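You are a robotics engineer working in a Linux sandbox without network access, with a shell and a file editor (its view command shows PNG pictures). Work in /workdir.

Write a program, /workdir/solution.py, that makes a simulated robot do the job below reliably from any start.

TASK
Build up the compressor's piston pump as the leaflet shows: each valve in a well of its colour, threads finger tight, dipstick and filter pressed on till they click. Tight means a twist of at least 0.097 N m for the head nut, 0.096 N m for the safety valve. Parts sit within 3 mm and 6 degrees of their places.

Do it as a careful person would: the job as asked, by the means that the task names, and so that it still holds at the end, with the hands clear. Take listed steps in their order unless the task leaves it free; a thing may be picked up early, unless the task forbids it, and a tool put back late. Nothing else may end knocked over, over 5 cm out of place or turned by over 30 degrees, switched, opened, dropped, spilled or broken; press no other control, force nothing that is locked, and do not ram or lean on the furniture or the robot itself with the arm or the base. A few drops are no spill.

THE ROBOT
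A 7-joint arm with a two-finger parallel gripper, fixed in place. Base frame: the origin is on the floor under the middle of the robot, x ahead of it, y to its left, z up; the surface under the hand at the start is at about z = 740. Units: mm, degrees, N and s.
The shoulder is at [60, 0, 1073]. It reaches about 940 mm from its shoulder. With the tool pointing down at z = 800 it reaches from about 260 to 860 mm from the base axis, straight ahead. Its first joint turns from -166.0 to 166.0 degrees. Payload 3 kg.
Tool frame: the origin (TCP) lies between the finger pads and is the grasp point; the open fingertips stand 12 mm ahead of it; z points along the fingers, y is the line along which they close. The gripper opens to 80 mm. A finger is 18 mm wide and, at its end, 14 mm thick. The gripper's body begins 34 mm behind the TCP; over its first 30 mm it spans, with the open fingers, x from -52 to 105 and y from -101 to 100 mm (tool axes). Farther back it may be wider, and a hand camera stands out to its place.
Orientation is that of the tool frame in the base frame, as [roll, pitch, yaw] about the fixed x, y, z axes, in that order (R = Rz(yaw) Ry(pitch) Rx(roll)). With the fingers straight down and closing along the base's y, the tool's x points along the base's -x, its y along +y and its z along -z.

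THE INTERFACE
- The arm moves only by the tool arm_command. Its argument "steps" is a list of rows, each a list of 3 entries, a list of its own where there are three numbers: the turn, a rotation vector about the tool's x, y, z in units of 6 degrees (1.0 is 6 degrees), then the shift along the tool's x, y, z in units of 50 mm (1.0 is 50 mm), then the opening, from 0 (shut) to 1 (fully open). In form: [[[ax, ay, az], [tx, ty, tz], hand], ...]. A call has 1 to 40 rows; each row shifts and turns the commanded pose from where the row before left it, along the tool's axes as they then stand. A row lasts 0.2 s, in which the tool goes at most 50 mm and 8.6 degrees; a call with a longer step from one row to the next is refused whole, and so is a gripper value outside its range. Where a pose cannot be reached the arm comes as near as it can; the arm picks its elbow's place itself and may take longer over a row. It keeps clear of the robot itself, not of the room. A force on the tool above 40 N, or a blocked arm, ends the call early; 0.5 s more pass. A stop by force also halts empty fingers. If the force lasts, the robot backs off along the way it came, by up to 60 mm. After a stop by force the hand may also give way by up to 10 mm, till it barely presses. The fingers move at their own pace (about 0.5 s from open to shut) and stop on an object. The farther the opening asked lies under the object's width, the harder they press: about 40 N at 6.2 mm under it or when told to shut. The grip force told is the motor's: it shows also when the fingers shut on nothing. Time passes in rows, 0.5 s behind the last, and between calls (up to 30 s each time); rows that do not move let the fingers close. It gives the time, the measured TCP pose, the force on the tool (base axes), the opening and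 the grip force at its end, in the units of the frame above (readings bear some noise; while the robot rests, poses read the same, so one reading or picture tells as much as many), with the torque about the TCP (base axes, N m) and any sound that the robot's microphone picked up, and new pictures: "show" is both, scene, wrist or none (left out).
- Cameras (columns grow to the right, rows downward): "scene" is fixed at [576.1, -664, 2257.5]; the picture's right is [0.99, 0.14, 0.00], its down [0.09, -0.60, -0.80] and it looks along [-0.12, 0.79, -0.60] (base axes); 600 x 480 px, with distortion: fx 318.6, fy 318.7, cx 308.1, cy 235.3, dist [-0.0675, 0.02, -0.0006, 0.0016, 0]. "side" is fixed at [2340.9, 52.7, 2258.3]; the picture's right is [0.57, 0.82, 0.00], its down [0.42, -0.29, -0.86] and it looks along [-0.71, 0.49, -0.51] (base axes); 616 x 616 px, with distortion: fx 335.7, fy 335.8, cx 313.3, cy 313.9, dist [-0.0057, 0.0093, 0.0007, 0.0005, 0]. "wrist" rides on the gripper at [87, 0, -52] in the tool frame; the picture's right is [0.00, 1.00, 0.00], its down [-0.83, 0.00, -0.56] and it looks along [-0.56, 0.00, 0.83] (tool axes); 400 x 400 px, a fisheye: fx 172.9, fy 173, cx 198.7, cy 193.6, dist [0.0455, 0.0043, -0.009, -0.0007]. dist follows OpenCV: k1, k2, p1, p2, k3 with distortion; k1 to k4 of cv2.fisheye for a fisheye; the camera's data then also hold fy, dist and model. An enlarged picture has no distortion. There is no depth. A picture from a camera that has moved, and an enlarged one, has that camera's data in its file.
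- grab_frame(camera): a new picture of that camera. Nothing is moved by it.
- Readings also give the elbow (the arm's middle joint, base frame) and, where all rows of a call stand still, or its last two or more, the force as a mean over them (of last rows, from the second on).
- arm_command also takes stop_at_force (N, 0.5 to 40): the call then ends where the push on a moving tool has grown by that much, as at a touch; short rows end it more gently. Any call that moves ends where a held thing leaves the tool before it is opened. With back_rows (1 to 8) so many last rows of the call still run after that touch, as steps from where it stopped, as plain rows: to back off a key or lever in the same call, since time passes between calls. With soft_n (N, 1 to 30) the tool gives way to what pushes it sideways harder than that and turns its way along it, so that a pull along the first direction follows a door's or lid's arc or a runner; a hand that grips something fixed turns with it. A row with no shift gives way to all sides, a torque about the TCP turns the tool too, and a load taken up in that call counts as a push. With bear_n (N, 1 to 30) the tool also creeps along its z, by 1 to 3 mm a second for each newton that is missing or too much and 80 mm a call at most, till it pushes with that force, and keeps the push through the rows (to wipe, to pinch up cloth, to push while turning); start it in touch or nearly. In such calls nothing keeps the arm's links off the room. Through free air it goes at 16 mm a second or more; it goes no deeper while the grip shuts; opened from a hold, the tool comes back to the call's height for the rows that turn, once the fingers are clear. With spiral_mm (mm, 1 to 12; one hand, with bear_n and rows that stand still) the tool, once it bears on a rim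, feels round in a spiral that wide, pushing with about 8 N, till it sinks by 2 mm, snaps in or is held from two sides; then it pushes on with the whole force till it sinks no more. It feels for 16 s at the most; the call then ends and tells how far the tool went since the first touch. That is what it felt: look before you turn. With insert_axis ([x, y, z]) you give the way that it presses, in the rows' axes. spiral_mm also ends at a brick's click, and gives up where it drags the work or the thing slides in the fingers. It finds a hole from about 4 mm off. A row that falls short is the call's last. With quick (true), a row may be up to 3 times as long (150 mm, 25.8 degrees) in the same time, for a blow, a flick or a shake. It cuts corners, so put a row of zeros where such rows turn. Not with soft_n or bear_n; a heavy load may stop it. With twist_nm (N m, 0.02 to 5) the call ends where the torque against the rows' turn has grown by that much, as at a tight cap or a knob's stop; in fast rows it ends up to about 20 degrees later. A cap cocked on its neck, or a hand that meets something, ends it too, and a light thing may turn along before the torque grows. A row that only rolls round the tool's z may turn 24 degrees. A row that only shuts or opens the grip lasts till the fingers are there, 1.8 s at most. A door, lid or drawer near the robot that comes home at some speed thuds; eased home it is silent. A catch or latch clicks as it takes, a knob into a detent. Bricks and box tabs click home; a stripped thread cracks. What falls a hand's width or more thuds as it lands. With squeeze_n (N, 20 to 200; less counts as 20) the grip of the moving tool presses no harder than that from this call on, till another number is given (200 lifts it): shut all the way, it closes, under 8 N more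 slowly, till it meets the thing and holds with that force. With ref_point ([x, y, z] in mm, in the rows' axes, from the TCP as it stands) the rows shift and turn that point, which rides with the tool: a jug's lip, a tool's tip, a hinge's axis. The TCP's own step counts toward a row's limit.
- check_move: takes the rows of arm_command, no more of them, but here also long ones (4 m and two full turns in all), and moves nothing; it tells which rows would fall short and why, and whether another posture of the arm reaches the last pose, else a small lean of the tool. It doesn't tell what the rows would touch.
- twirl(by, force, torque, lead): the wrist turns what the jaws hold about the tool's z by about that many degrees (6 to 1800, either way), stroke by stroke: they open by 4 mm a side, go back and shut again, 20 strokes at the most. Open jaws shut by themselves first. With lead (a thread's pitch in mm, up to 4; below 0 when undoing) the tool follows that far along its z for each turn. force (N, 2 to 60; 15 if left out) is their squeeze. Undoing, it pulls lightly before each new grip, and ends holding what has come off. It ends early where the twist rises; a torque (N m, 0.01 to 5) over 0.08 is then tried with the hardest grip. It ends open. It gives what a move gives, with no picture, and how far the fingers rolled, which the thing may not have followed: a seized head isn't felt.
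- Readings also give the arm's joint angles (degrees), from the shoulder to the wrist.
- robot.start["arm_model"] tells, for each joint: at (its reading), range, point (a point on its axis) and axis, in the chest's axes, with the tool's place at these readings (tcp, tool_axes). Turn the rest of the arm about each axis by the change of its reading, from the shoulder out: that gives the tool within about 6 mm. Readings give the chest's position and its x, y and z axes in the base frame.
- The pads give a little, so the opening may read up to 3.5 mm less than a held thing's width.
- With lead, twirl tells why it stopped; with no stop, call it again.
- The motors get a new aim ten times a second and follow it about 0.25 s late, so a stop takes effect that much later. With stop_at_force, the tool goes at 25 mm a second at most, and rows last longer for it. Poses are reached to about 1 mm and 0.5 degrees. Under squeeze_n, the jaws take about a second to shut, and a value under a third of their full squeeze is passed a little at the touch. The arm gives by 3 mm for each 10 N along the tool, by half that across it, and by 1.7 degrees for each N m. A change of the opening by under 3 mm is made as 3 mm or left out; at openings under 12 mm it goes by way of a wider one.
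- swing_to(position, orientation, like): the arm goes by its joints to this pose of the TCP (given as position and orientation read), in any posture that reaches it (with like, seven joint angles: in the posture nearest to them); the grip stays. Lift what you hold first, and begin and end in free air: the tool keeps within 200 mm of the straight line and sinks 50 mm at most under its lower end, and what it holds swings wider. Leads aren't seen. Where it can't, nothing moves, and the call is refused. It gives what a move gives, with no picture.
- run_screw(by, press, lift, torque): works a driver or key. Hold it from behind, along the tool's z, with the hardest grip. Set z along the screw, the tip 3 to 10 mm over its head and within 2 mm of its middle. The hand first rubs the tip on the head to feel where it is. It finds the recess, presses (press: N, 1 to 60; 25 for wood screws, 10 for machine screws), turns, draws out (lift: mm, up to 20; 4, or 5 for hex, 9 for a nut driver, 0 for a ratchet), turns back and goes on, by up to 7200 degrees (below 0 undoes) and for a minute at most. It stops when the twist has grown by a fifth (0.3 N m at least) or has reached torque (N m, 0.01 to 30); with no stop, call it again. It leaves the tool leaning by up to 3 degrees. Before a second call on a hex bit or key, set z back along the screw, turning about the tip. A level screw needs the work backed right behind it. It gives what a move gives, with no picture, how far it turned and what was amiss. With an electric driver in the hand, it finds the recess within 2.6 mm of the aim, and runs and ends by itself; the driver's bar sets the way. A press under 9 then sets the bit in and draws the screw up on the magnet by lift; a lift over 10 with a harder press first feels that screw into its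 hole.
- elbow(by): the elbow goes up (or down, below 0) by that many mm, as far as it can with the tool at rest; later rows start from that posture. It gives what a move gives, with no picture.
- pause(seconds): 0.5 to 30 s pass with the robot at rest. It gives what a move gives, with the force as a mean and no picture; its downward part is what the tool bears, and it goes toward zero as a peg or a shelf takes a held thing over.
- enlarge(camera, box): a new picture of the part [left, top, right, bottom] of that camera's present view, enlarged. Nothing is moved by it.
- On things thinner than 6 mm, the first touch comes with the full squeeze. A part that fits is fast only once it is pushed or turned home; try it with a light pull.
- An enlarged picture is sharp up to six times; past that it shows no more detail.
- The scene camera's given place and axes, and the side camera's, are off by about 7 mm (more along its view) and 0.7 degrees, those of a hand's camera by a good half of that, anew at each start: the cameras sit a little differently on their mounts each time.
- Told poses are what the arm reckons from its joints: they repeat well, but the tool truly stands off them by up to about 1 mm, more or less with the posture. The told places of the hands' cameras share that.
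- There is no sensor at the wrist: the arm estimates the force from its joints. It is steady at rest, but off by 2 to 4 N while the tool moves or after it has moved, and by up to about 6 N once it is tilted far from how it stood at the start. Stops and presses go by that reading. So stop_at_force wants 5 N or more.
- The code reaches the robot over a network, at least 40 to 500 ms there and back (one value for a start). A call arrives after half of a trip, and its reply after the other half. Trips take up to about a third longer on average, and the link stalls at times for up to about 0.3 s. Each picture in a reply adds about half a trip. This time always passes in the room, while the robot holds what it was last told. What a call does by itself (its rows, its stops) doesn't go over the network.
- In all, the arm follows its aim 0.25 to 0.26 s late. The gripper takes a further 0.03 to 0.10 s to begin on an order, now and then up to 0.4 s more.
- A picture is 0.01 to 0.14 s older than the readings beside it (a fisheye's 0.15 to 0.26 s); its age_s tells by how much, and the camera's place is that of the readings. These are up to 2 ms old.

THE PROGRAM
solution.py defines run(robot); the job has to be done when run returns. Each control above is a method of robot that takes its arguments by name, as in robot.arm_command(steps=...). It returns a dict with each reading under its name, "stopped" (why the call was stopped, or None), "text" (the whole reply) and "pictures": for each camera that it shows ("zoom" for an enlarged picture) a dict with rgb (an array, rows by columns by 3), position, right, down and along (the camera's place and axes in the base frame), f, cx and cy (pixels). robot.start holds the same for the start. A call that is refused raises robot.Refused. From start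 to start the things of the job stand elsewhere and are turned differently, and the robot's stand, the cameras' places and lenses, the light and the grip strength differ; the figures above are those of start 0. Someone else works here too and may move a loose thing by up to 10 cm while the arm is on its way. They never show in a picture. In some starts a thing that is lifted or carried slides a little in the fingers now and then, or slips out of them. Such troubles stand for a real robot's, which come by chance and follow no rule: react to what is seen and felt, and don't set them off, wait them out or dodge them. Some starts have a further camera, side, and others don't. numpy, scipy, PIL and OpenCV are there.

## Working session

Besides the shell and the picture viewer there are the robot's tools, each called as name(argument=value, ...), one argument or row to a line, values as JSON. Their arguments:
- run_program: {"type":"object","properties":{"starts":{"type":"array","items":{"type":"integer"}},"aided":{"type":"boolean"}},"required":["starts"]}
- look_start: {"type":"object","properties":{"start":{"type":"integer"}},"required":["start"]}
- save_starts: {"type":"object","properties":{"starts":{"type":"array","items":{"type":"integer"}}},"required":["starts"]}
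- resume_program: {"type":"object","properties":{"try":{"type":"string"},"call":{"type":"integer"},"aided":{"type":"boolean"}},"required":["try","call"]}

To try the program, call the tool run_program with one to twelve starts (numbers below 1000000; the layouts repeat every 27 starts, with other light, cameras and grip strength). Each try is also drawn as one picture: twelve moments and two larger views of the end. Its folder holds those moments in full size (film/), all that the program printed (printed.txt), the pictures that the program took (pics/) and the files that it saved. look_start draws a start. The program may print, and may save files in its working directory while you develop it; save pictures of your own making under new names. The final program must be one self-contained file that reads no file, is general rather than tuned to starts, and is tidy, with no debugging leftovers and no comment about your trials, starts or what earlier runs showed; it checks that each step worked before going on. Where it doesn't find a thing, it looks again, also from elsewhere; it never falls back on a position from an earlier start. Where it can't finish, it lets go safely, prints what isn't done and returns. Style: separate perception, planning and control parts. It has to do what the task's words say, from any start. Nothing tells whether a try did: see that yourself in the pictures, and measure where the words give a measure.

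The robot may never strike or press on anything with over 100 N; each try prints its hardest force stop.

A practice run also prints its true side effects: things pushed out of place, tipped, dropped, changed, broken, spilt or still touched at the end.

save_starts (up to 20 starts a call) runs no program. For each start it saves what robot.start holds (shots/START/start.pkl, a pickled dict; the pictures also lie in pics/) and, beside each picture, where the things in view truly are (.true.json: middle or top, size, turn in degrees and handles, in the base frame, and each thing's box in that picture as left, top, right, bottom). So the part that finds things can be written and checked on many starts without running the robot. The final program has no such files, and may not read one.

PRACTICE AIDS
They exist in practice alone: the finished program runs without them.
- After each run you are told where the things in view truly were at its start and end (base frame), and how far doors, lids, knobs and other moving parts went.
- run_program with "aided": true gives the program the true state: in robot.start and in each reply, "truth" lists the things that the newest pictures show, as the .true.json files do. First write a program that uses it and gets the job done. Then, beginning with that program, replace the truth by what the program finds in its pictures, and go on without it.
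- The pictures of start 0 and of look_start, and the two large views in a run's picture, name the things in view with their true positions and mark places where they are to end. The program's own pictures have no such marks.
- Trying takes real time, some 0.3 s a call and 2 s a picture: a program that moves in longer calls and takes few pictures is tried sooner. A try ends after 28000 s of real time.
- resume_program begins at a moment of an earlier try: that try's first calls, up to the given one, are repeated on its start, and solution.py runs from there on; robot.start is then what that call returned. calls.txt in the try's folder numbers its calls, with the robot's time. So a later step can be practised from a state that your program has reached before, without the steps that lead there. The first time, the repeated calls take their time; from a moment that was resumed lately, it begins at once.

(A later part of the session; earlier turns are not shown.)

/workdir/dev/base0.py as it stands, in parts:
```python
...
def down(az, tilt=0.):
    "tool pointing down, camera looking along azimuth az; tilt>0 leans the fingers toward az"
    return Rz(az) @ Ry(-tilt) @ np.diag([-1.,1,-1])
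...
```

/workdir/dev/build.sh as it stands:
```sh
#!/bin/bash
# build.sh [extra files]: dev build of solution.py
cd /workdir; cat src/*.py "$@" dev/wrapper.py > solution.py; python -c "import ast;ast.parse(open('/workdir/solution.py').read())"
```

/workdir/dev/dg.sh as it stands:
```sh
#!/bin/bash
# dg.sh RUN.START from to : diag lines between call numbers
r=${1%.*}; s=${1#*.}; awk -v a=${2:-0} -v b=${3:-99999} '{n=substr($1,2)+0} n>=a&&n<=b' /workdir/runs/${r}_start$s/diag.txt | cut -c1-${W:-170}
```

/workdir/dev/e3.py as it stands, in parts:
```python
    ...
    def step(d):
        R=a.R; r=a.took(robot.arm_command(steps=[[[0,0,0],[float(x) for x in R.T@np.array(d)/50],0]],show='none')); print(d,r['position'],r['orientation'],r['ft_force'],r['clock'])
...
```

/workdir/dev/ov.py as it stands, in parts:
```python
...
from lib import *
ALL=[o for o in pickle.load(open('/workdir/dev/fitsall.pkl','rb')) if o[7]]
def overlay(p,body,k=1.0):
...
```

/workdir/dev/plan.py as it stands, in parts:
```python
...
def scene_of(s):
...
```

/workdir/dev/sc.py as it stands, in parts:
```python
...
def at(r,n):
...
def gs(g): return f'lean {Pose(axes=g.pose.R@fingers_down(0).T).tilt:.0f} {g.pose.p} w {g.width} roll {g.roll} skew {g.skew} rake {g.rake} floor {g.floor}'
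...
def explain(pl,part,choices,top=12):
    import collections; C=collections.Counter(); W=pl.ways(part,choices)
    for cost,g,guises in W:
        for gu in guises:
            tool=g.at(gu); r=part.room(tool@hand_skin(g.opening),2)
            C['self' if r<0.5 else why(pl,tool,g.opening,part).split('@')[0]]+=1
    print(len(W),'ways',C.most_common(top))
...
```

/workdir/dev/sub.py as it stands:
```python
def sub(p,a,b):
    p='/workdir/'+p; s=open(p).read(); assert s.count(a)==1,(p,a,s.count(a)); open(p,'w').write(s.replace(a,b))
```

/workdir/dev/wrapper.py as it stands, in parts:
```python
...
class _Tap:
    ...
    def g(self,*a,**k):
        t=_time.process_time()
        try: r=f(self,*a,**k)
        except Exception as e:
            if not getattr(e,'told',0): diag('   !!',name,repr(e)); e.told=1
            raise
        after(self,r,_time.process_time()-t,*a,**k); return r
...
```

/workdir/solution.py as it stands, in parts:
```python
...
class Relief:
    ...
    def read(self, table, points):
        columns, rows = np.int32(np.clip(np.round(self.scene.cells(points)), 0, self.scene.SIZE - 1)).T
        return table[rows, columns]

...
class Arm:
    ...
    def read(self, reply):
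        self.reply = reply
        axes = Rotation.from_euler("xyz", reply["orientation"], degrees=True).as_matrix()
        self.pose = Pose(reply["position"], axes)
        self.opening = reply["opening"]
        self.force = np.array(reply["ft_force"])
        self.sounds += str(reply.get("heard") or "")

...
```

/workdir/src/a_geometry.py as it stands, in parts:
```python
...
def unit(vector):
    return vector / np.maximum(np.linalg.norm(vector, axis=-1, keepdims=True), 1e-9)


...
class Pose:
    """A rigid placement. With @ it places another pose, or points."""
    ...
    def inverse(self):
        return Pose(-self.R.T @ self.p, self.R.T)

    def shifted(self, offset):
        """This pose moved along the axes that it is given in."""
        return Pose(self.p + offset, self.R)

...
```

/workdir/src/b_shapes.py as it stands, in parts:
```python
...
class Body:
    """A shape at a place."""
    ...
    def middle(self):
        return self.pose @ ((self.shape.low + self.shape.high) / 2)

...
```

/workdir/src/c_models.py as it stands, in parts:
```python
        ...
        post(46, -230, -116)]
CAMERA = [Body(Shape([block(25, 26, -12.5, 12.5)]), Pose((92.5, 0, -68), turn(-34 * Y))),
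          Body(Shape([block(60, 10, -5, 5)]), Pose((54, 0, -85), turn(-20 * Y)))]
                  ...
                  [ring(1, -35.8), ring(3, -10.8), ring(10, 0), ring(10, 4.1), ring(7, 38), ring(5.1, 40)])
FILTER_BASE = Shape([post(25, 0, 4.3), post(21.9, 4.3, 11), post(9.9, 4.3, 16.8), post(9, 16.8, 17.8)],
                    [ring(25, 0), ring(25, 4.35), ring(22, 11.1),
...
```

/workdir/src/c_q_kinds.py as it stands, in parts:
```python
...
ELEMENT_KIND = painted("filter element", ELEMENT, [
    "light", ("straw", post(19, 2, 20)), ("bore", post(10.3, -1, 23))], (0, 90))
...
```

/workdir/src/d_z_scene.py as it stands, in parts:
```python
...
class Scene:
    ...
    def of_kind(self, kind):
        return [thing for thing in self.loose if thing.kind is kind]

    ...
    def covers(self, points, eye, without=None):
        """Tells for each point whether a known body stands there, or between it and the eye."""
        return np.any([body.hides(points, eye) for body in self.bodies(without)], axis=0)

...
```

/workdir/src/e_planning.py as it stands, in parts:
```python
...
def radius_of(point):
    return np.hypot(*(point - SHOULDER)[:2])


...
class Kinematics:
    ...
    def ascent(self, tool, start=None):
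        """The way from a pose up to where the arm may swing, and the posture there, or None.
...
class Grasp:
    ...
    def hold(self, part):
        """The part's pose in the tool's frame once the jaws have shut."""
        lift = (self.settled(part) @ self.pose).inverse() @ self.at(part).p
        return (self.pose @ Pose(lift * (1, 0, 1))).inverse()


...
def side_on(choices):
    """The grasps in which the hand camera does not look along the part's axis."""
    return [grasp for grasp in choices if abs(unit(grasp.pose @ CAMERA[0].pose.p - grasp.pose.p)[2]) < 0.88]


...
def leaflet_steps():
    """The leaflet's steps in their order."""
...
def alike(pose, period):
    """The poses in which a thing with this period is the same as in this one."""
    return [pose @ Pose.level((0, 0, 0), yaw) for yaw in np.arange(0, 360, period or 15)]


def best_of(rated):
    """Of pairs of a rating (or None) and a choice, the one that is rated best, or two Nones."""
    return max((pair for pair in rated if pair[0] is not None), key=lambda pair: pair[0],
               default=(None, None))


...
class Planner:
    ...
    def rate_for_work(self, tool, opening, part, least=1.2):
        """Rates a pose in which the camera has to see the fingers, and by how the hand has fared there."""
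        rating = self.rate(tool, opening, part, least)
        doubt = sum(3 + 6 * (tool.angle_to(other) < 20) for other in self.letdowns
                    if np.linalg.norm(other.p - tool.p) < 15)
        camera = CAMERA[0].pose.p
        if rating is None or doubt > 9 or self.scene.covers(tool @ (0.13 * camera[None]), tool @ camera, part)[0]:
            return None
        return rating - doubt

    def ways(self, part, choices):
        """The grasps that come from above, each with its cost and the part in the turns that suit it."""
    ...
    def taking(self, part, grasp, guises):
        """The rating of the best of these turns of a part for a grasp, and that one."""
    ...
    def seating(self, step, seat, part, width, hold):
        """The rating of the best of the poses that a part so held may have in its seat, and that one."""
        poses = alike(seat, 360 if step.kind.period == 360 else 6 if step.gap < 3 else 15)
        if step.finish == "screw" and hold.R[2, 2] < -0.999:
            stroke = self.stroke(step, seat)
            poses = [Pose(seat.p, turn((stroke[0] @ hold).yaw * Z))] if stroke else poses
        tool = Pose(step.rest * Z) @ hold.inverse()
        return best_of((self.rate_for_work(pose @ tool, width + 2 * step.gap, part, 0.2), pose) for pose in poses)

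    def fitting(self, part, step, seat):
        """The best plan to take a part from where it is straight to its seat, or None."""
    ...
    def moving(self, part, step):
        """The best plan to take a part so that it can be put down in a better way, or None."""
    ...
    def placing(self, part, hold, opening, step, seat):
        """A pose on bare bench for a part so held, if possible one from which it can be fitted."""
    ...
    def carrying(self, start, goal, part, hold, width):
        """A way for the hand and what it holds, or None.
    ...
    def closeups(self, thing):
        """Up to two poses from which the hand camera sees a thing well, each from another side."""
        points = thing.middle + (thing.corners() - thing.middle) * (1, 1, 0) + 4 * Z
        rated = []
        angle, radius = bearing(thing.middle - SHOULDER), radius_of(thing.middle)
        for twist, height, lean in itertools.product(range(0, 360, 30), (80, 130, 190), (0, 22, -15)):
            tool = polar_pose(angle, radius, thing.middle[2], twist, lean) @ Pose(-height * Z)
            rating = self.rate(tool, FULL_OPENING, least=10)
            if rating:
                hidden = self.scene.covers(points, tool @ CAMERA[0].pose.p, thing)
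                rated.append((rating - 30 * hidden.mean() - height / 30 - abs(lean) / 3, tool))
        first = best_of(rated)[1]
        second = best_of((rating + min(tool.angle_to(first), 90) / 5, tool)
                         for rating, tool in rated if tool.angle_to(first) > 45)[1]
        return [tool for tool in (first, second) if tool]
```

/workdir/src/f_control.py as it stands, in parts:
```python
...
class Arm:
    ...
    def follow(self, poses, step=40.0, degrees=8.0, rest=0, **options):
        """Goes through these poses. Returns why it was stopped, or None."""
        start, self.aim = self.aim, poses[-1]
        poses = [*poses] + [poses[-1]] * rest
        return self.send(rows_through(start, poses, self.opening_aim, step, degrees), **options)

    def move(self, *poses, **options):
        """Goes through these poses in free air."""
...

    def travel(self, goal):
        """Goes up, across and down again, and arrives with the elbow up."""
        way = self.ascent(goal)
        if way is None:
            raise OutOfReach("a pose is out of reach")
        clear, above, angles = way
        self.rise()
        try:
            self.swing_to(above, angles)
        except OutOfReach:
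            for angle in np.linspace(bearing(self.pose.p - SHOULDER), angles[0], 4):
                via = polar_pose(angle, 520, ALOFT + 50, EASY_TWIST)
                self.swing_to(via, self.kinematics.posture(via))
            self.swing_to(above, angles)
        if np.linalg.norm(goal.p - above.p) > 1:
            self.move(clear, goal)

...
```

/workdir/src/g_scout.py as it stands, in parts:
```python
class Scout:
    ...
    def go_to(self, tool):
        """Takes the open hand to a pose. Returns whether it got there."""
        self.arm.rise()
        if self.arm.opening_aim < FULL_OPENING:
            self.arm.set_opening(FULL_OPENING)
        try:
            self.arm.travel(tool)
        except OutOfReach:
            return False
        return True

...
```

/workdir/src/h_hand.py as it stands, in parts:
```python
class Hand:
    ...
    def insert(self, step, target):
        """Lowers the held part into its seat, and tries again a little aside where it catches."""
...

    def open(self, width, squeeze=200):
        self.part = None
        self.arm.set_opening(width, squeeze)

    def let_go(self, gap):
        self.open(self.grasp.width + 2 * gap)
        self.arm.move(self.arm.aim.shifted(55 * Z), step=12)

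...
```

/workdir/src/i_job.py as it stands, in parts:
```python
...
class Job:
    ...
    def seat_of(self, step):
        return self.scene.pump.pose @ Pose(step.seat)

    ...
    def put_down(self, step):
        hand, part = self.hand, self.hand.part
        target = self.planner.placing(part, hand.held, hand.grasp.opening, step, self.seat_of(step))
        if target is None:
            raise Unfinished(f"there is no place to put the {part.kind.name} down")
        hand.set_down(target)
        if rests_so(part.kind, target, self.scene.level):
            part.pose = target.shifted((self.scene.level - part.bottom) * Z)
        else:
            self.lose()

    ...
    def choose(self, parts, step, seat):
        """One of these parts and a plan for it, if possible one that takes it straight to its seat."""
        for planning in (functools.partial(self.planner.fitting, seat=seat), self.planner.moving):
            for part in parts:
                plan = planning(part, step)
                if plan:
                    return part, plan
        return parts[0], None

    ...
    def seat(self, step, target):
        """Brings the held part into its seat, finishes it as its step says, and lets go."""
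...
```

View /workdir/view/a.png

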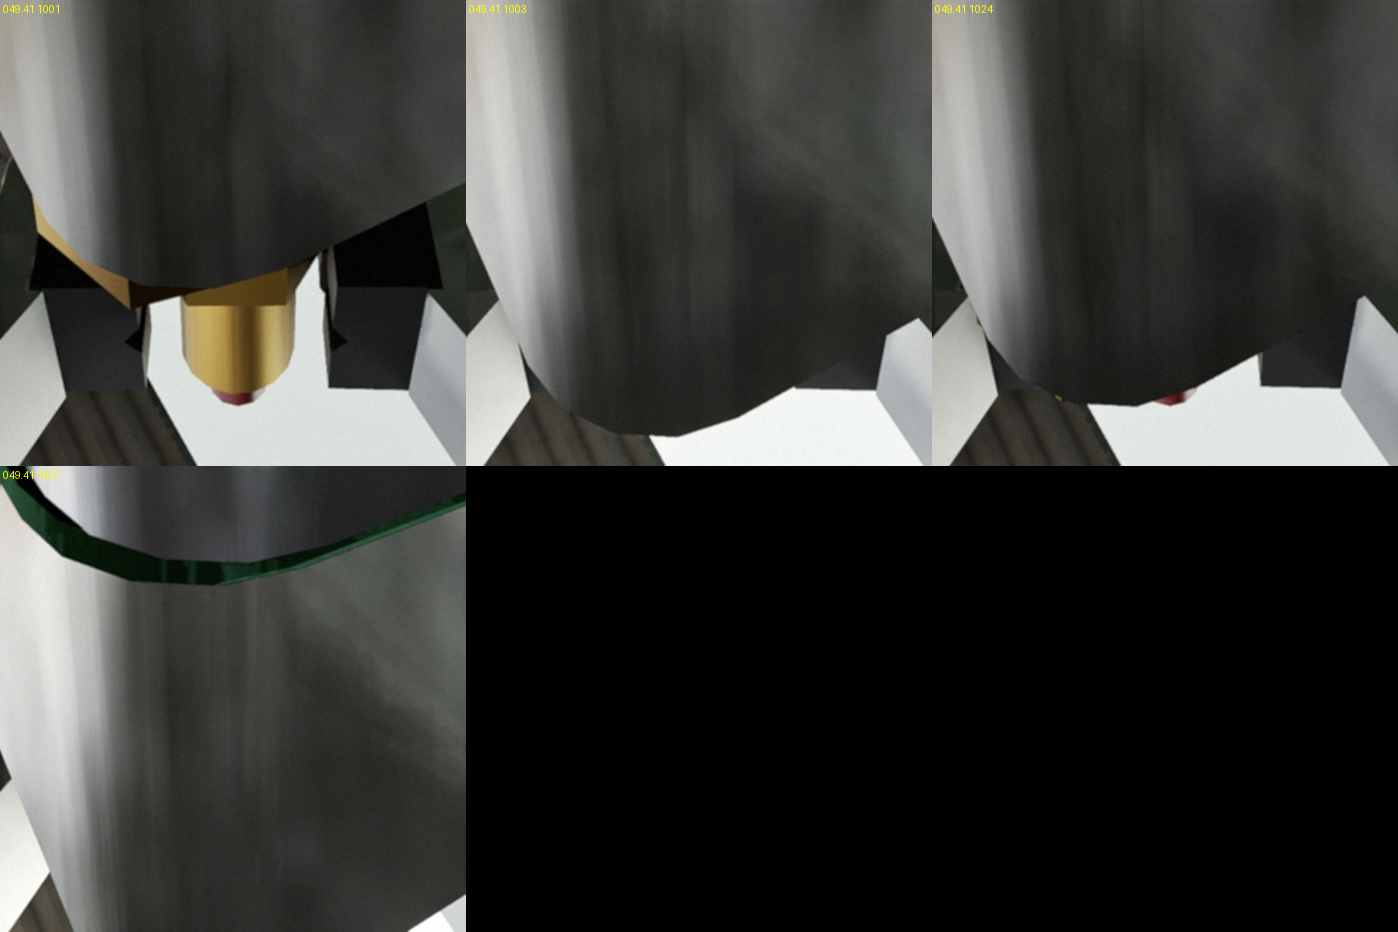

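```bash
cd /workdir; cp -r src src_old10; cat > /tmp/e1.py <<'E'
import sys; sys.path.insert(0,'/workdir/dev')
from sub import sub
sub('src/c_models.py',"""CAMERA = [Body(""","""LENS = np.array([87.0, 0.0, -52.0])
CAMERA = [Body(""")
sub('src/e_planning.py',"abs(unit(grasp.pose @ CAMERA[0].pose.p - grasp.pose.p)[2]) < 0.88","abs(unit(grasp.pose @ CAMERA[0].pose.p - grasp.pose.p)[2]) < 0.88")
sub('src/e_planning.py',"""        camera = CAMERA[0].pose.p
        if rating is None or doubt > 9 or self.scene.covers(tool @ (0.13 * camera[None]), tool @ camera, part)[0]:
""","""        if rating is None or doubt > 9 or self.scene.covers(tool @ (0.13 * LENS[None]), tool @ LENS, part)[0]:
""")
sub('src/e_planning.py',"hidden = self.scene.covers(points, tool @ CAMERA[0].pose.p, thing)","hidden = self.scene.covers(points, tool @ LENS, thing)")
sub('src/e_planning.py',"""        tool = Pose(step.rest * Z) @ hold.inverse()
        return best_of((self.rate_for_work(pose @ tool, width + 2 * step.gap, part, 0.2), pose) for pose in poses)
""","""
        def rate(tool):
            rating = self.rate_for_work(tool.shifted(step.rest * Z), width + 2 * step.gap, part, 0.2)
            return rating if rating and self.kinematics.ascent(tool.shifted((step.entry + 55) * Z)) else None
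        return best_of((rate(pose @ hold.inverse()), pose) for pose in poses)
""")
sub('src/f_control.py',"""    def travel(self, goal):
        \"\"\"Goes up, across and down again, and arrives with the elbow up.\"\"\"""","""    def travel(self, goal, **options):
        \"\"\"Goes up, across and down again, and arrives with the elbow up.\"\"\"""")
sub('src/f_control.py',"self.move(clear, goal)","self.move(clear, goal, **options)")
sub('src/g_scout.py',"""        \"\"\"Takes the open hand to a pose. Returns whether it got there.\"\"\"""","""        \"\"\"Takes the open hand to a pose, feeling its way down. Returns whether it got there.\"\"\"""")
sub('src/g_scout.py',"""            self.arm.travel(tool)
        except OutOfReach:""","""            self.arm.travel(tool, stop_at_force=12)
        except Trouble:""")
sub('src/h_hand.py',"""    def open(self, width""","""    def is_caught(self, step, seat):
        \"\"\"Draws the held part out of its seat if it is in there. Returns whether it would not come.\"\"\"
        arm = self.arm
        return (np.linalg.norm((arm.pose @ self.held).p - seat.p) < step.entry + 2
                and arm.follow([arm.aim.shifted(15 * Z)], step=3, rest=1, stop_at_force=25))

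    def open(self, width""")
sub('src/i_job.py',"""        hand, part = self.hand, self.hand.part
        target = self.planner.placing(part, hand.held, hand.grasp.opening, step, self.seat_of(step))
""","""        hand, part, seat = self.hand, self.hand.part, self.seat_of(step)
        if hand.is_caught(step, seat):
            part.pose = seat.shifted(step.rest * Z)
            hand.let_go(step.gap)
            return
        target = self.planner.placing(part, hand.held, hand.grasp.opening, step, seat)
""")
sub('src/i_job.py',"""        \"\"\"One of these parts and a plan for it, if possible one that takes it straight to its seat.\"\"\"
""","""        \"\"\"One of these parts and a plan for it, if possible one that takes it straight to its seat.

        One that lies on top of the pump comes first, since it is in the others' way.
        \"\"\"
        parts = [part for part in parts if part.middle[2] > self.scene.pump.pose.p[2]] or parts
""")
E
python /tmp/e1.py; W=200 dev/dg.sh 049.58 0 3000 | grep -n "SAFETY\|!! carry" | head; cat dev/wrapper.py | grep -n "travel\|go_to" 
```

```text
74:[127 200s]    !! carry Lost('injected')
101:[180 306s]    !! carry Lost('injected')
130:[226 402s]    !! carry Lost('injected')
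156:[272 497s]    !! carry Lost('injected')
213:[371 696s]    !! carry Lost('injected')
266:[466 896s]    !! carry Lost('injected')
288:[509 982s]    !! carry Lost('injected')
377:[767 1651s] SAFETY VALVE direct r 801 lean 0 [ 0.  0. 24.] w 17 roll 0 skew 0 rake 0 floor 12.0 cpu 3
382:[776 1677s]    !! carry Lost('injected')
463:[923 2110s] SAFETY VALVE MOVE r 817 lean 108 [ 0.  0. 17.] w 17 roll 0 skew -30 rake 0 floor 1.5 cpu 1
```

```bash
cd /workdir; W=200 dev/dg.sh 049.58 923 1200 | grep -v "seen\|doubt" | head -40; cat dev/lib.py | head -20
```

```text
[923 2110s]   block [260. 806. 760.] -29 []
[923 2110s]   stray safety valve 0.66 [482.4 717.5 749.7] tilt 90 ('true', [483.0, 718.0, 748.0], 90)
[923 2110s] searched; lacks [] cpu 7
[923 2110s] moving safety valve r 817 lean 108 [ 0.  0. 17.] w 17 roll 0 skew -30 rake 0 floor 1.5 cpu 0
[923 2110s] SAFETY VALVE MOVE r 817 lean 108 [ 0.  0. 17.] w 17 roll 0 skew -30 rake 0 floor 1.5 cpu 1
[931 2132s]       held [ 7.2 -0.1  0.3  0.1 -0.2 29.9] 0.86 lag [ 0.7 -0.  -0.2] F [ 0.  0. -1.] 
[931 2132s]     took ag 0.86 off [-0.  -0.   0.4] op 18.3
[931 2132s]     way (30, [28, 34, 34, 34, 34, 47, 47, 43, 34, 34]) cpu 3.4
[933 2144s]     carried; q [54.4, 52.6, 31.7, 101.7, -33.7, 20.6, -17.1]
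[937 2151s]     set down [107. 675. 749.] tilt 90
[937 2151s] SAFETY VALVE direct r 677 lean 81 [ 0.  0. 21.] w 17 roll 0 skew -30 rake 0 floor 1.5 cpu 1
[945 2166s]       held [ 5.7 -0.1 -0.2  0.1  0.7 30. ] 0.90 lag [-0.2  0.1  0.5] F [-1.  0. -1.] 
[945 2166s]     took ag 0.90 off [0.7 1.1 2.2] op 18.2
[945 2166s]     way None cpu 3.2
[945 2166s]    !! carry OutOfReach('a pose is out of reach')
[945 2166s]     way (5, [27, 32]) cpu 0.3
[947 2174s]     carried; q [85.8, 52.1, 2.4, 83.1, -7.8, 51.3, -27.4]
[951 2180s]     set down [107. 675. 749.] tilt 89
[951 2180s] SAFETY VALVE direct r 677 lean 81 [ 0.  0. 21.] w 17 roll 0 skew -30 rake 0 floor 1.5 cpu 1
[959 2195s]       held [ 6.  -0.1 -0.4  0.1  0.6 29.7] 0.90 lag [-0.1 -0.8 -0.3] F [-2.  1. -0.] 
[959 2195s]     took ag 0.90 off [-0.2 -0.3  0.4] op 18.1
[959 2195s]     way None cpu 3.7
[959 2195s]    !! carry OutOfReach('a pose is out of reach')
[959 2195s]     way (5, [27, 33]) cpu 0.3
[961 2203s]     carried; q [86.0, 52.3, 2.3, 82.7, -7.6, 51.7, -27.5]
[965 2210s]     set down [107. 675. 749.] tilt 89
[965 2210s] SAFETY VALVE direct r 677 lean 81 [ 0.  0. 21.] w 17 roll 0 skew 30 rake 0 floor 1.5 cpu 2
[973 2224s]       held [ 5.4 -0.1 -0.   0.3  1.4 30.5] 0.92 lag [ 0.2  0.8 -0.5] F [-1.  1. -1.] 
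[973 2224s]     took ag 0.92 off [ 0.3 -0.4  0.8] op 18.2
[973 2224s]     way None cpu 3.9
[973 2224s]    !! carry OutOfReach('a pose is out of reach')
[973 2224s]     way (5, [26, 32]) cpu 0.3
[975 2233s]     carried; q [86.4, 52.0, 1.7, 83.1, -7.1, 51.4, -27.7]
[979 2240s]     set down [107. 675. 749.] tilt 90
[979 2240s] SAFETY VALVE direct r 677 lean 81 [ 0.  0. 21.] w 17 roll 0 skew -30 rake 0 floor 1.5 cpu 2
[987 2255s]       held [ 6.  -0.1  0.  -0.   0.1 30. ] 0.89 lag [1.2 0.4 0.2] F [ 0.  0. -0.] 
[987 2255s]     took ag 0.89 off [0.4 0.6 0.2] op 18.2
[987 2255s]     way None cpu 3.4
[987 2255s]    !! carry OutOfReach('a pose is out of reach')
[987 2255s]     way (5, [27, 32]) cpu 0.3
"offline helpers: the program's code plus old logs as Pictures"
import sys,glob,pickle
sys.path.insert(0,'/workdir/dev')
import tools
from tools import loadrun,mont,R_of
import numpy as np
np.set_printoptions(precision=2,suppress=True,linewidth=200)
tag=lambda *a,**k:None
for f in sorted(glob.glob('/workdir/src/*.py')): exec(compile(open(f).read(),f,'exec'))
_th=np.arctan2(.5626,.8267)
NOM=Pose([86.45,0,-52.7],np.array([[0,1,0],[-np.cos(_th),0,-np.sin(_th)],[-np.sin(_th),0,np.cos(_th)]]).T)
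def told(p):
    R=np.array([p['right'],p['down'],p['along']]).T; u,_,v=np.linalg.svd(R); return Pose(p['position'],u@v)
def old(p,mount=NOM,opening=None,nom=NOM):
    q=Picture(p,told(p)@nom.inverse(),mount,p.get('opening',80) if opening is None else opening); q.tag=p.get('tag'); return q
def show(pic,bodies=(),k=2,others=(),col=(255,0,255)):
    im=cv2.resize(pic.rgb,None,fx=k,fy=k,interpolation=cv2.INTER_CUBIC)
    for b in bodies:
        s=Sight(pic,b,[o for o in list(bodies)+list(others) if o is not b])
        for u,v in pic.project(b.pose@s.edges[:,:3]):
```

```bash
cd /workdir/dev; cat > /tmp/t1.py <<'E'
import sys; sys.path.insert(0,'/workdir/dev')
from sc import *
def test(r,n,move=None):
    sc,pl,steps=at(r,n)
    st=steps[0]; part=sc.of_kind(st.kind)[0]; seat=sc.pump.pose@Pose(st.seat)
    if move is not None: part.pose=Pose(np.r_[move,part.pose.p[2]],part.pose.R)
    t=time.time(); p=pl.fitting(part,st,seat); print(r,st.kind.name, part.pose.p,'pump',sc.pump.pose.p,sc.pump.pose.yaw,'fit',p and gs(p.grasp),time.time()-t)
    if p:
        hold=p.grasp.hold(Body(part.shape,p.source)); goal=p.target.shifted((st.entry+10)*Z)@hold.inverse()
        start=p.grasp.at(Body(part.shape,p.source)).shifted(12*Z)
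        print('  way',pl.carrying(start,goal,part,hold,p.grasp.width) is not None, 'travel', pl.kinematics.ascent(goal.shifted(45*Z)) is not None)
    else:
        m=pl.moving(part,st); print('  moving',m and gs(m.grasp))
        if m:
            hold=m.grasp.hold(Body(part.shape,m.source)); t=time.time(); tg=pl.placing(part,hold,m.grasp.opening,st,seat)
            print('  place',tg.p,tg.tilt,time.time()-t); part.pose=tg; p=pl.fitting(part,st,seat); print('  then',p and gs(p.grasp))
test('049.58',923); test('049.58',923,(107,675)); test('049.41',988)
for n in (84,895):
    sc,pl,steps=at('049.51',n); st=[s for s in steps if s.kind is ELEMENT_KIND][0]; part=sc.of_kind(ELEMENT_KIND)[0]
    m=pl.moving(part,st); print('element',part.pose.p,radius_of(part.pose.p),m and gs(m.grasp))
E
timeout 560 python /tmp/t1.py
```

```text
049.58 safety valve [461.42 711.91 749.7 ] pump [494.91 494.91 852.34] -44.881396513894586 fit None 0.11076021194458008
  moving lean 108 [ 0.  0. 17.] w 17 roll 0 skew -30 rake 0 floor 1.5
  place [270.19 594.6  748.84] 90.0 0.40281248092651367
  then lean 35 [ 0.  0. 24.] w 17 roll 0 skew 0 rake 0 floor 12
049.58 safety valve [107.  675.  749.7] pump [494.91 494.91 852.34] -44.881396513894586 fit lean 81 [ 0.  0. 21.] w 17 roll 0 skew -30 rake 0 floor 1.5 1.6119420528411865
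  way True travel True
049.41 safety valve [557.16 417.97 748.93] pump [499.54 200.   852.11] -89.8480810929887 fit lean 81 [ 0.  0. 21.] w 17 roll 0 skew -30 rake 0 floor 1.5 1.2612030506134033
  way True travel True
element [930.77 104.85 739.97] 877.0608939486923 lean 33 [-8.  0. 19.] w 36 roll -15 skew 0 rake 0 floor 1.5
element [927.51  92.43 739.97] 872.4241463977427 lean 36 [-8.  0. 19.] w 36 roll -8 skew 0 rake 0 floor 1.5
```

```bash
cd /workdir/dev; (timeout 570 python plan.py 0 1 2 3 4 5 7 8 9 10 11 12 > /tmp/p1.txt 2>&1 &) ; timeout 570 python plan.py 13 14 15 16 17 18 19 20 21 22 23 24 25 26 > /tmp/p2.txt 2>&1; sleep 5; cut -c1-220 /tmp/p1.txt | tail -30; cut -c1-220 /tmp/p2.txt | tail -30
```

```text
0 118s (35) [nut r667 6 c0 t0] [base r669 0 c0 t0] dipstick:95 base:mv0(r670)t0mv0(r670)t0mv0(r670)t0mv0(r670)t0mv0(r670)t0
1 177s (21) [valve r832 12 c1 t0] [nut r671 6 c2 t0] [nut r478 18 c6 t0NOWAY] [base r445 0 c0 t0] dipstick:85 base:mv0(r695)t0mv0(r695)t0mv0(r695)t0mv0(r695)t0mv0(r695)t0
2 105s (21) [valve r802 0 c5 t0] [base r774 6 c0 t0] dipstick:95 plate:12 head:12 base:mv0(r695)t0mv0(r695)t0mv0(r695)t0mv0(r695)t0mv0(r695)t0
3 93s (26) [valve r818 6 c1 t0] [base r575 0 c0 t0] dipstick:90 base:mv0(r595)t0mv0(r595)t0mv0(r595)t0mv0(r595)t0mv0(r595)t0
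4 135s (23) [nut r843 18 c2 t0] [nut r570 18 c2 t0] [base r771 6 c0 t0] dipstick:90 base:mv0(r695)t0mv0(r695)t0mv0(r695)t0mv0(r695)t0mv0(r695)t0
5 87s (19) [valve r822 12 c0 t0] [base r722 0 c0 t0] dipstick:95 base:mv0(r645)t0mv0(r645)t0mv0(r645)t0mv0(r645)t0mv0(r645)t0
7 59s (15) [base r610 6 c0 t0] dipstick:90 base:mv0(r670)t0mv0(r670)t0mv0(r670)t0mv0(r670)t0mv0(r670)t0
8 73s (13) [dipstick r603 126 c5 t94] [nut r676 24 c0 t0] [base r574 6 c0 t0] dipstick:95 base:mv6(r570)t0mv0(r570)t0mv0(r570)t0mv0(r570)t0mv0(r570)t0
13 308s (37) [dipstick r557 126 c5 t94] [plate r808 6 c6 t0] [nut r827 6 c14 t0] [nut r564 12 c0 t0] [base r764 0 c0 t0] [element r807 6 c2 t0] dipstick:85 base:mv0(r695)t0mv0(r695)t0mv0(r695)t0mv0(r695)t0mv0(r695)t0
14 435s (20) [plate r872 no] [valve r234 24 c0 t0NOWAY] [valve r238 24 c0 t0] [base r640 6 c0 t0] dipstick:95 plate:DRAG(r872)12 base:mv6(r620)t0mv6(r620)t0mv6(r620)t0mv6(r620)t0mv6(r620)t0
15 70s (19) [base r603 6 c0 t0] dipstick:90 base:mv0(r595)t0mv0(r570)t0mv0(r570)t0mv0(r570)t0mv0(r570)t0
multiprocessing.pool.RemoteTraceback: 
"""
Traceback (most recent call last):
  File "/workdir/dev/plan.py", line 20, in dry
    sc,pl=scene_of(s); J=Job.__new__(Job); J.scene=sc; J.planner=pl; out=[]; t0=time.time(); tc=0
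          ~~~~~~~~^^^
  File "/workdir/dev/plan.py", line 5, in scene_of
    d=SC[s]; sc=Scene(); sc.pump=Body(PUMP,Pose(*d['pump'])); sc.fixtures.append(sc.pump); sc.level=sc.pump.pose.p[2]-DECK_HEIGHT
      ~~^^^
KeyError: 16
"""

The above exception was the direct cause of the following exception:

Traceback (most recent call last):
  File "/workdir/dev/plan.py", line 42, in <module>
    for r in Pool(2).imap(dry,[int(a) for a in sys.argv[1:]] or sorted(SC)): print(r,flush=True)
             ~~~~~~~~~~~~^^^^^^^^^^^^^^^^^^^^^^^^^^^^^^^^^^^^^^^^^^^^^^^^^^
KeyError: 16
```

```bash
cd /workdir/dev; cat plan.py; cat > /tmp/t1.py <<'E'
import sys; sys.path.insert(0,'/workdir/dev')
from sc import *
import plan
sc,pl=plan.scene_of(7); steps=leaflet_steps()
for st in steps[:-3]:
    P=sc.of_kind(st.kind); P[0].pose=sc.pump.pose@Pose(st.seat); sc.fitted.append(P[0]); sc.loose.remove(P[0])
st=steps[-3]; part=sc.of_kind(st.kind)[0]; seat=sc.pump.pose@Pose(st.seat); g=st.fitting[0]
for pose in alike(seat,30):
    tool=pose.shifted(st.rest*Z)@g.pose
    print(pl.rate(tool,29,part,0.2), pl.rate_for_work(tool,29,part,0.2), pl.kinematics.ascent(tool.shifted(67*Z)) is not None)
print(pl.ways(part,st.fitting)[:1], [pl.taking(part,g,gu)[0] for c,g,gu in pl.ways(part,st.fitting)])
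E
timeout 500 python /tmp/t1.py
```

```text
from lib import *
import time
SC=pickle.load(open('/workdir/dev/scenes2.pkl','rb')); KN={k.name:k for k in BENCH_KINDS}
def scene_of(s):
    d=SC[s]; sc=Scene(); sc.pump=Body(PUMP,Pose(*d['pump'])); sc.fixtures.append(sc.pump); sc.level=sc.pump.pose.p[2]-DECK_HEIGHT
    for n,p,R in d['things']:
        if n in KN: sc.add(Thing(KN[n].shape,Pose(p,R),KN[n]))
        elif n=='block2': sc.fixtures.append(Body(BLOCK,Pose(p,R)))
        else:
            v=[q for m,q,_ in d['things'] if m=='safety valve'][0]; po=min(alike(Pose(p,R),180),key=lambda a:apart(a@(0,-30,0),v)); sc.fixtures.append(Body(BLOCK,po@Pose(-30*Y)))
    sc.bench=np.unpackbits(d['bench']).reshape(1000,1000)
    return sc,Planner(Kinematics(d['start']),sc)
def lean_(g): return round(float(Pose(axes=g.pose.R@fingers_down(0).T).tilt))
def move(pl,part,plan,step,seat):
    part.pose=plan.source; hold=plan.grasp.hold(part); t=pl.placing(part,hold,plan.grasp.opening,step,seat)
    if t is None: return 'NOPLACE'
    w=pl.carrying(plan.grasp.at(part).shifted(12*Z),t@hold.inverse(),part,hold,plan.grasp.width)
    part.pose=t; part.pose=t.shifted((pl.scene.level-part.bottom)*Z); return f't{t.tilt:.0f}'+('' if w else 'NOWAY')
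def dry(s):
    sc,pl=scene_of(s); J=Job.__new__(Job); J.scene=sc; J.planner=pl; out=[]; t0=time.time(); tc=0
    for part,step in pl.awkward(leaflet_steps()):
        plan=pl.moving(part,step); out.append(f"[{step.kind.name.split()[-1]} r{radius_of(part.pose.p):.0f} "+(f"{lean_(plan.grasp)} c{plan.grasp.cost:.0f} {move(pl,part,plan,step,J.seat_of(step))}]" if plan else "no]"))
    for step in leaflet_steps():
        seat=J.seat_of(step); txt=''; part=None
        for _ in range(5):
            if not sc.of_kind(step.kind): txt+='missing'; break
            part,plan=J.choose(sc.of_kind(step.kind),step,seat)
            if plan is None:
                way=pl.nudging(part)
                if way is None: txt+=f'FAIL(r{radius_of(part.pose.p):.0f} {(sc.pump.pose.inverse()@part.pose.p)[:2].round()})'; break
                txt+=f'DRAG(r{radius_of(part.pose.p):.0f})'; part.pose=part.pose.shifted(.7*way.shift); continue
            if plan.target:
                txt+=str(lean_(plan.grasp) or ''); part.pose=plan.source; hold=plan.grasp.hold(part); t1=time.time()
                if not pl.carrying(plan.grasp.at(part).shifted(12*Z),plan.target.shifted((step.entry+10)*Z)@hold.inverse(),part,hold,plan.grasp.width): txt+='NOWAY'
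                tc+=time.time()-t1; break
            txt+=f'mv{lean_(plan.grasp)}(r{radius_of(part.pose.p):.0f})'+move(pl,part,plan,step,seat)
        if part: part.pose=seat; sc.loose.remove(part); sc.fitted.append(part)
        if txt: out.append(step.kind.name.split()[-1]+':'+txt)
    return f"{s} {time.time()-t0:.0f}s ({tc:.0f}) "+' '.join(out)
if __name__=='__main__':
    from multiprocessing import Pool
    for r in Pool(2).imap(dry,[int(a) for a in sys.argv[1:]] or sorted(SC)): print(r,flush=True)
13.119163836043441 13.119163836043441 True
14.94531154225636 14.94531154225636 True
13.374391470020376 13.374391470020376 True
10.688932622536562 10.688932622536562 True
13.978064511162653 13.978064511162653 True
16.59006736343314 16.59006736343314 True
16.479208695170474 16.479208695170474 True
16.044741167831152 16.044741167831152 True
12.454877032778588 12.454877032778588 True
7.547700848769408 7.547700848769408 True
None None False
None None False
[(np.float64(0.0), Grasp(pose=<lib.Pose object at 0x7febf2ccfd70>, width=19, cost=0.0, floor=1.5, roll=0, skew=0, rake=0), [Body(shape=<lib.Shape object at 0x7febf62bb230>, pose=<lib.Pose object at 0x7febf330f7d0>), Body(shape=<lib.Shape object at 0x7febf62bb230>, pose=<lib.Pose object at 0x7febf330f8f0>), Body(shape=<lib.Shape object at 0x7febf62bb230>, pose=<lib.Pose object at 0x7febf330fc50>), Body(shape=<lib.Shape object at 0x7febf62bb230>, pose=<lib.Pose object at 0x7febf330fd70>), Body(shape=<lib.Shape object at 0x7febf62bb230>, pose=<lib.Pose object at 0x7febf358f050>), Body(shape=<lib.Shape object at 0x7febf62bb230>, pose=<lib.Pose object at 0x7febf357c290>), Body(shape=<lib.Shape object at 0x7febf62bb230>, pose=<lib.Pose object at 0x7febf3314110>), Body(shape=<lib.Shape object at 0x7febf62bb230>, pose=<lib.Pose object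 at 0x7febf3314230>), Body(shape=<lib.Shape object at 0x7febf62bb230>, pose=<lib.Pose object at 0x7febf3314590>), Body(shape=<lib.Shape object at 0x7febf62bb230>, pose=<lib.Pose object at 0x7febf33146b0>), Body(shape=<lib.Shape object at 0x7febf62bb230>, pose=<lib.Pose object at 0x7febf3315d90>), Body(shape=<lib.Shape object at 0x7febf62bb230>, pose=<lib.Pose object at 0x7febf3314f50>), Body(shape=<lib.Shape object at 0x7febf62bb230>, pose=<lib.Pose object at 0x7febf3316b70>), Body(shape=<lib.Shape object at 0x7febf62bb230>, pose=<lib.Pose object at 0x7febf3314b90>), Body(shape=<lib.Shape object at 0x7febf62bb230>, pose=<lib.Pose object at 0x7febf3315310>), Body(shape=<lib.Shape object at 0x7febf62bb230>, pose=<lib.Pose object at 0x7febf3316150>), Body(shape=<lib.Shape object at 0x7febf62bb230>, pose=<lib.Pose object at 0x7febf3316270>), Body(shape=<lib.Shape object at 0x7febf62bb230>, pose=<lib.Pose object at 0x7febf33160f0>), Body(shape=<lib.Shape object at 0x7febf62bb230>, pose=<lib.Pose object at 0x7febf3316a50>), Body(shape=<lib.Shape object at 0x7febf62bb230>, pose=<lib.Pose object at 0x7febf3315c10>), Body(shape=<lib.Shape object at 0x7febf62bb230>, pose=<lib.Pose object at 0x7febf33165d0>), Body(shape=<lib.Shape object at 0x7febf62bb230>, pose=<lib.Pose object at 0x7febf3314e90>), Body(shape=<lib.Shape object at 0x7febf62bb230>, pose=<lib.Pose object at 0x7febf3315df0>), Body(shape=<lib.Shape object at 0x7febf62bb230>, pose=<lib.Pose object at 0x7febf3314ef0>)])] [None]
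```

```bash
cd /workdir; grep -n "^FILTER_BASE" -A3 src_old9/c_models.py; sed -i 's/post(21.9, 4.3, 11), /post(21.9, 4.3, 10.8), /' src/c_models.py; cd dev; python -c "
import pickle; print(sorted(pickle.load(open('scenes2.pkl','rb'))))"; timeout 575 python plan.py 0 1 2 3 4 5 7 8 9 10 11 12 | cut -c1-220
```

```text
100:FILTER_BASE = Shape([post(25, 0, 4.3), post(21.9, 4.3, 10.7), post(9, 4.3, 18)],
101-                    [ring(25, 0), ring(25, 4.3), ring(21.9, 10.7), ring(20, 10.7, DARK),
102-                     ring(9, 18, BRIGHT), ring(7.2, 18, DARK), ring(7.2, 0)])
103-ELEMENT = turned([(18, 0, 22)], [ring(18, 0), ring(18, 22, BRIGHT), ring(10.65, 22, DARK), ring(10.65, 0)])
[0, 1, 2, 3, 4, 5, 7, 8, 9, 10, 11, 12, 13, 14, 15]
0 64s (22) [nut r667 6 c0 t0] dipstick:95
1 95s (12) [valve r832 12 c1 t0] [nut r671 6 c2 t0] [nut r478 18 c6 t0NOWAY] dipstick:85
2 36s (9) [valve r802 0 c5 t0] dipstick:95 plate:12 head:12
3 28s (11) [valve r818 6 c1 t0] dipstick:90
4 45s (13) [nut r843 18 c2 t0] [nut r570 18 c2 t0] dipstick:90
5 31s (10) [valve r822 12 c0 t0] dipstick:95
7 26s (9) [base r610 6 c0 t0] dipstick:90
8 34s (10) [dipstick r603 126 c5 t94] [nut r676 24 c0 t0] dipstick:95
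9 51s (10) [dipstick r542 126 c5 t94] [plate r711 0 c5 t0] dipstick:90
10 30s (11) [base r673 6 c0 t0] dipstick:95 valve:7
11 24s (10) dipstick:90
12 52s (9) [valve r513 18 c3 t0] [base r668 6 c0 t0] dipstick:90NOWAY
```

```bash
cd /workdir/dev; cat > /tmp/t1.py <<'E'
import sys; sys.path.insert(0,'/workdir/dev')
from sc import *
import plan
for s in (7,10,12):
    sc,pl=plan.scene_of(s); steps=leaflet_steps()
    for st in steps[:-3]:
        P=sc.of_kind(st.kind); P[0].pose=sc.pump.pose@Pose(st.seat); sc.fitted.append(P[0]); sc.loose.remove(P[0])
    st=steps[-3]; part=sc.of_kind(st.kind)[0]; print(sc.pump.pose.inverse()@part.pose.p); explain(pl,part,st.fitting)
E
timeout 500 python /tmp/t1.py; cd ..; dev/build.sh; python -c "import ast;ast.parse(open('solution.py').read())"; tail -5 solution.py
```

```text
[ 174.17   75.5  -112.  ]
1 ways [("wrist ['SAFETY_VALVE']", 16), ("['DIPSTICK']", 7), ('reach', 1)]
[ 119.56  113.85 -112.  ]
1 ways [("['LEAFLET']", 9), ("['PUMP']", 8), ("wrist ['SAFETY_VALVE']", 5), ("['DIPSTICK']", 1), ('reach', 1)]
[ 143.95  110.88 -112.  ]
1 ways [("wrist ['SAFETY_VALVE']", 14), ("['LEAFLET']", 5), ("['PUMP']", 3), ('reach', 2)]
    if thing.kind is SAFETY_KIND:
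        b=[o for o in s.scene.fixtures if o.shape is BLOCK]; T=[t for t in getattr(TAP,'last_truth',None) or [] if t['name']=='drilled block']
        b and diag('  block',b[0].middle.round(),round(b[0].pose.yaw),T and (T[0]['centre'],T[0]['yaw']))
_wrap(Scout,'accept',_blk)
_wrap(Thing,'check_ends',lambda s,r,t,*a:r and diag('   turned over ->',round(s.pose.tilt),_truth(s)))
```

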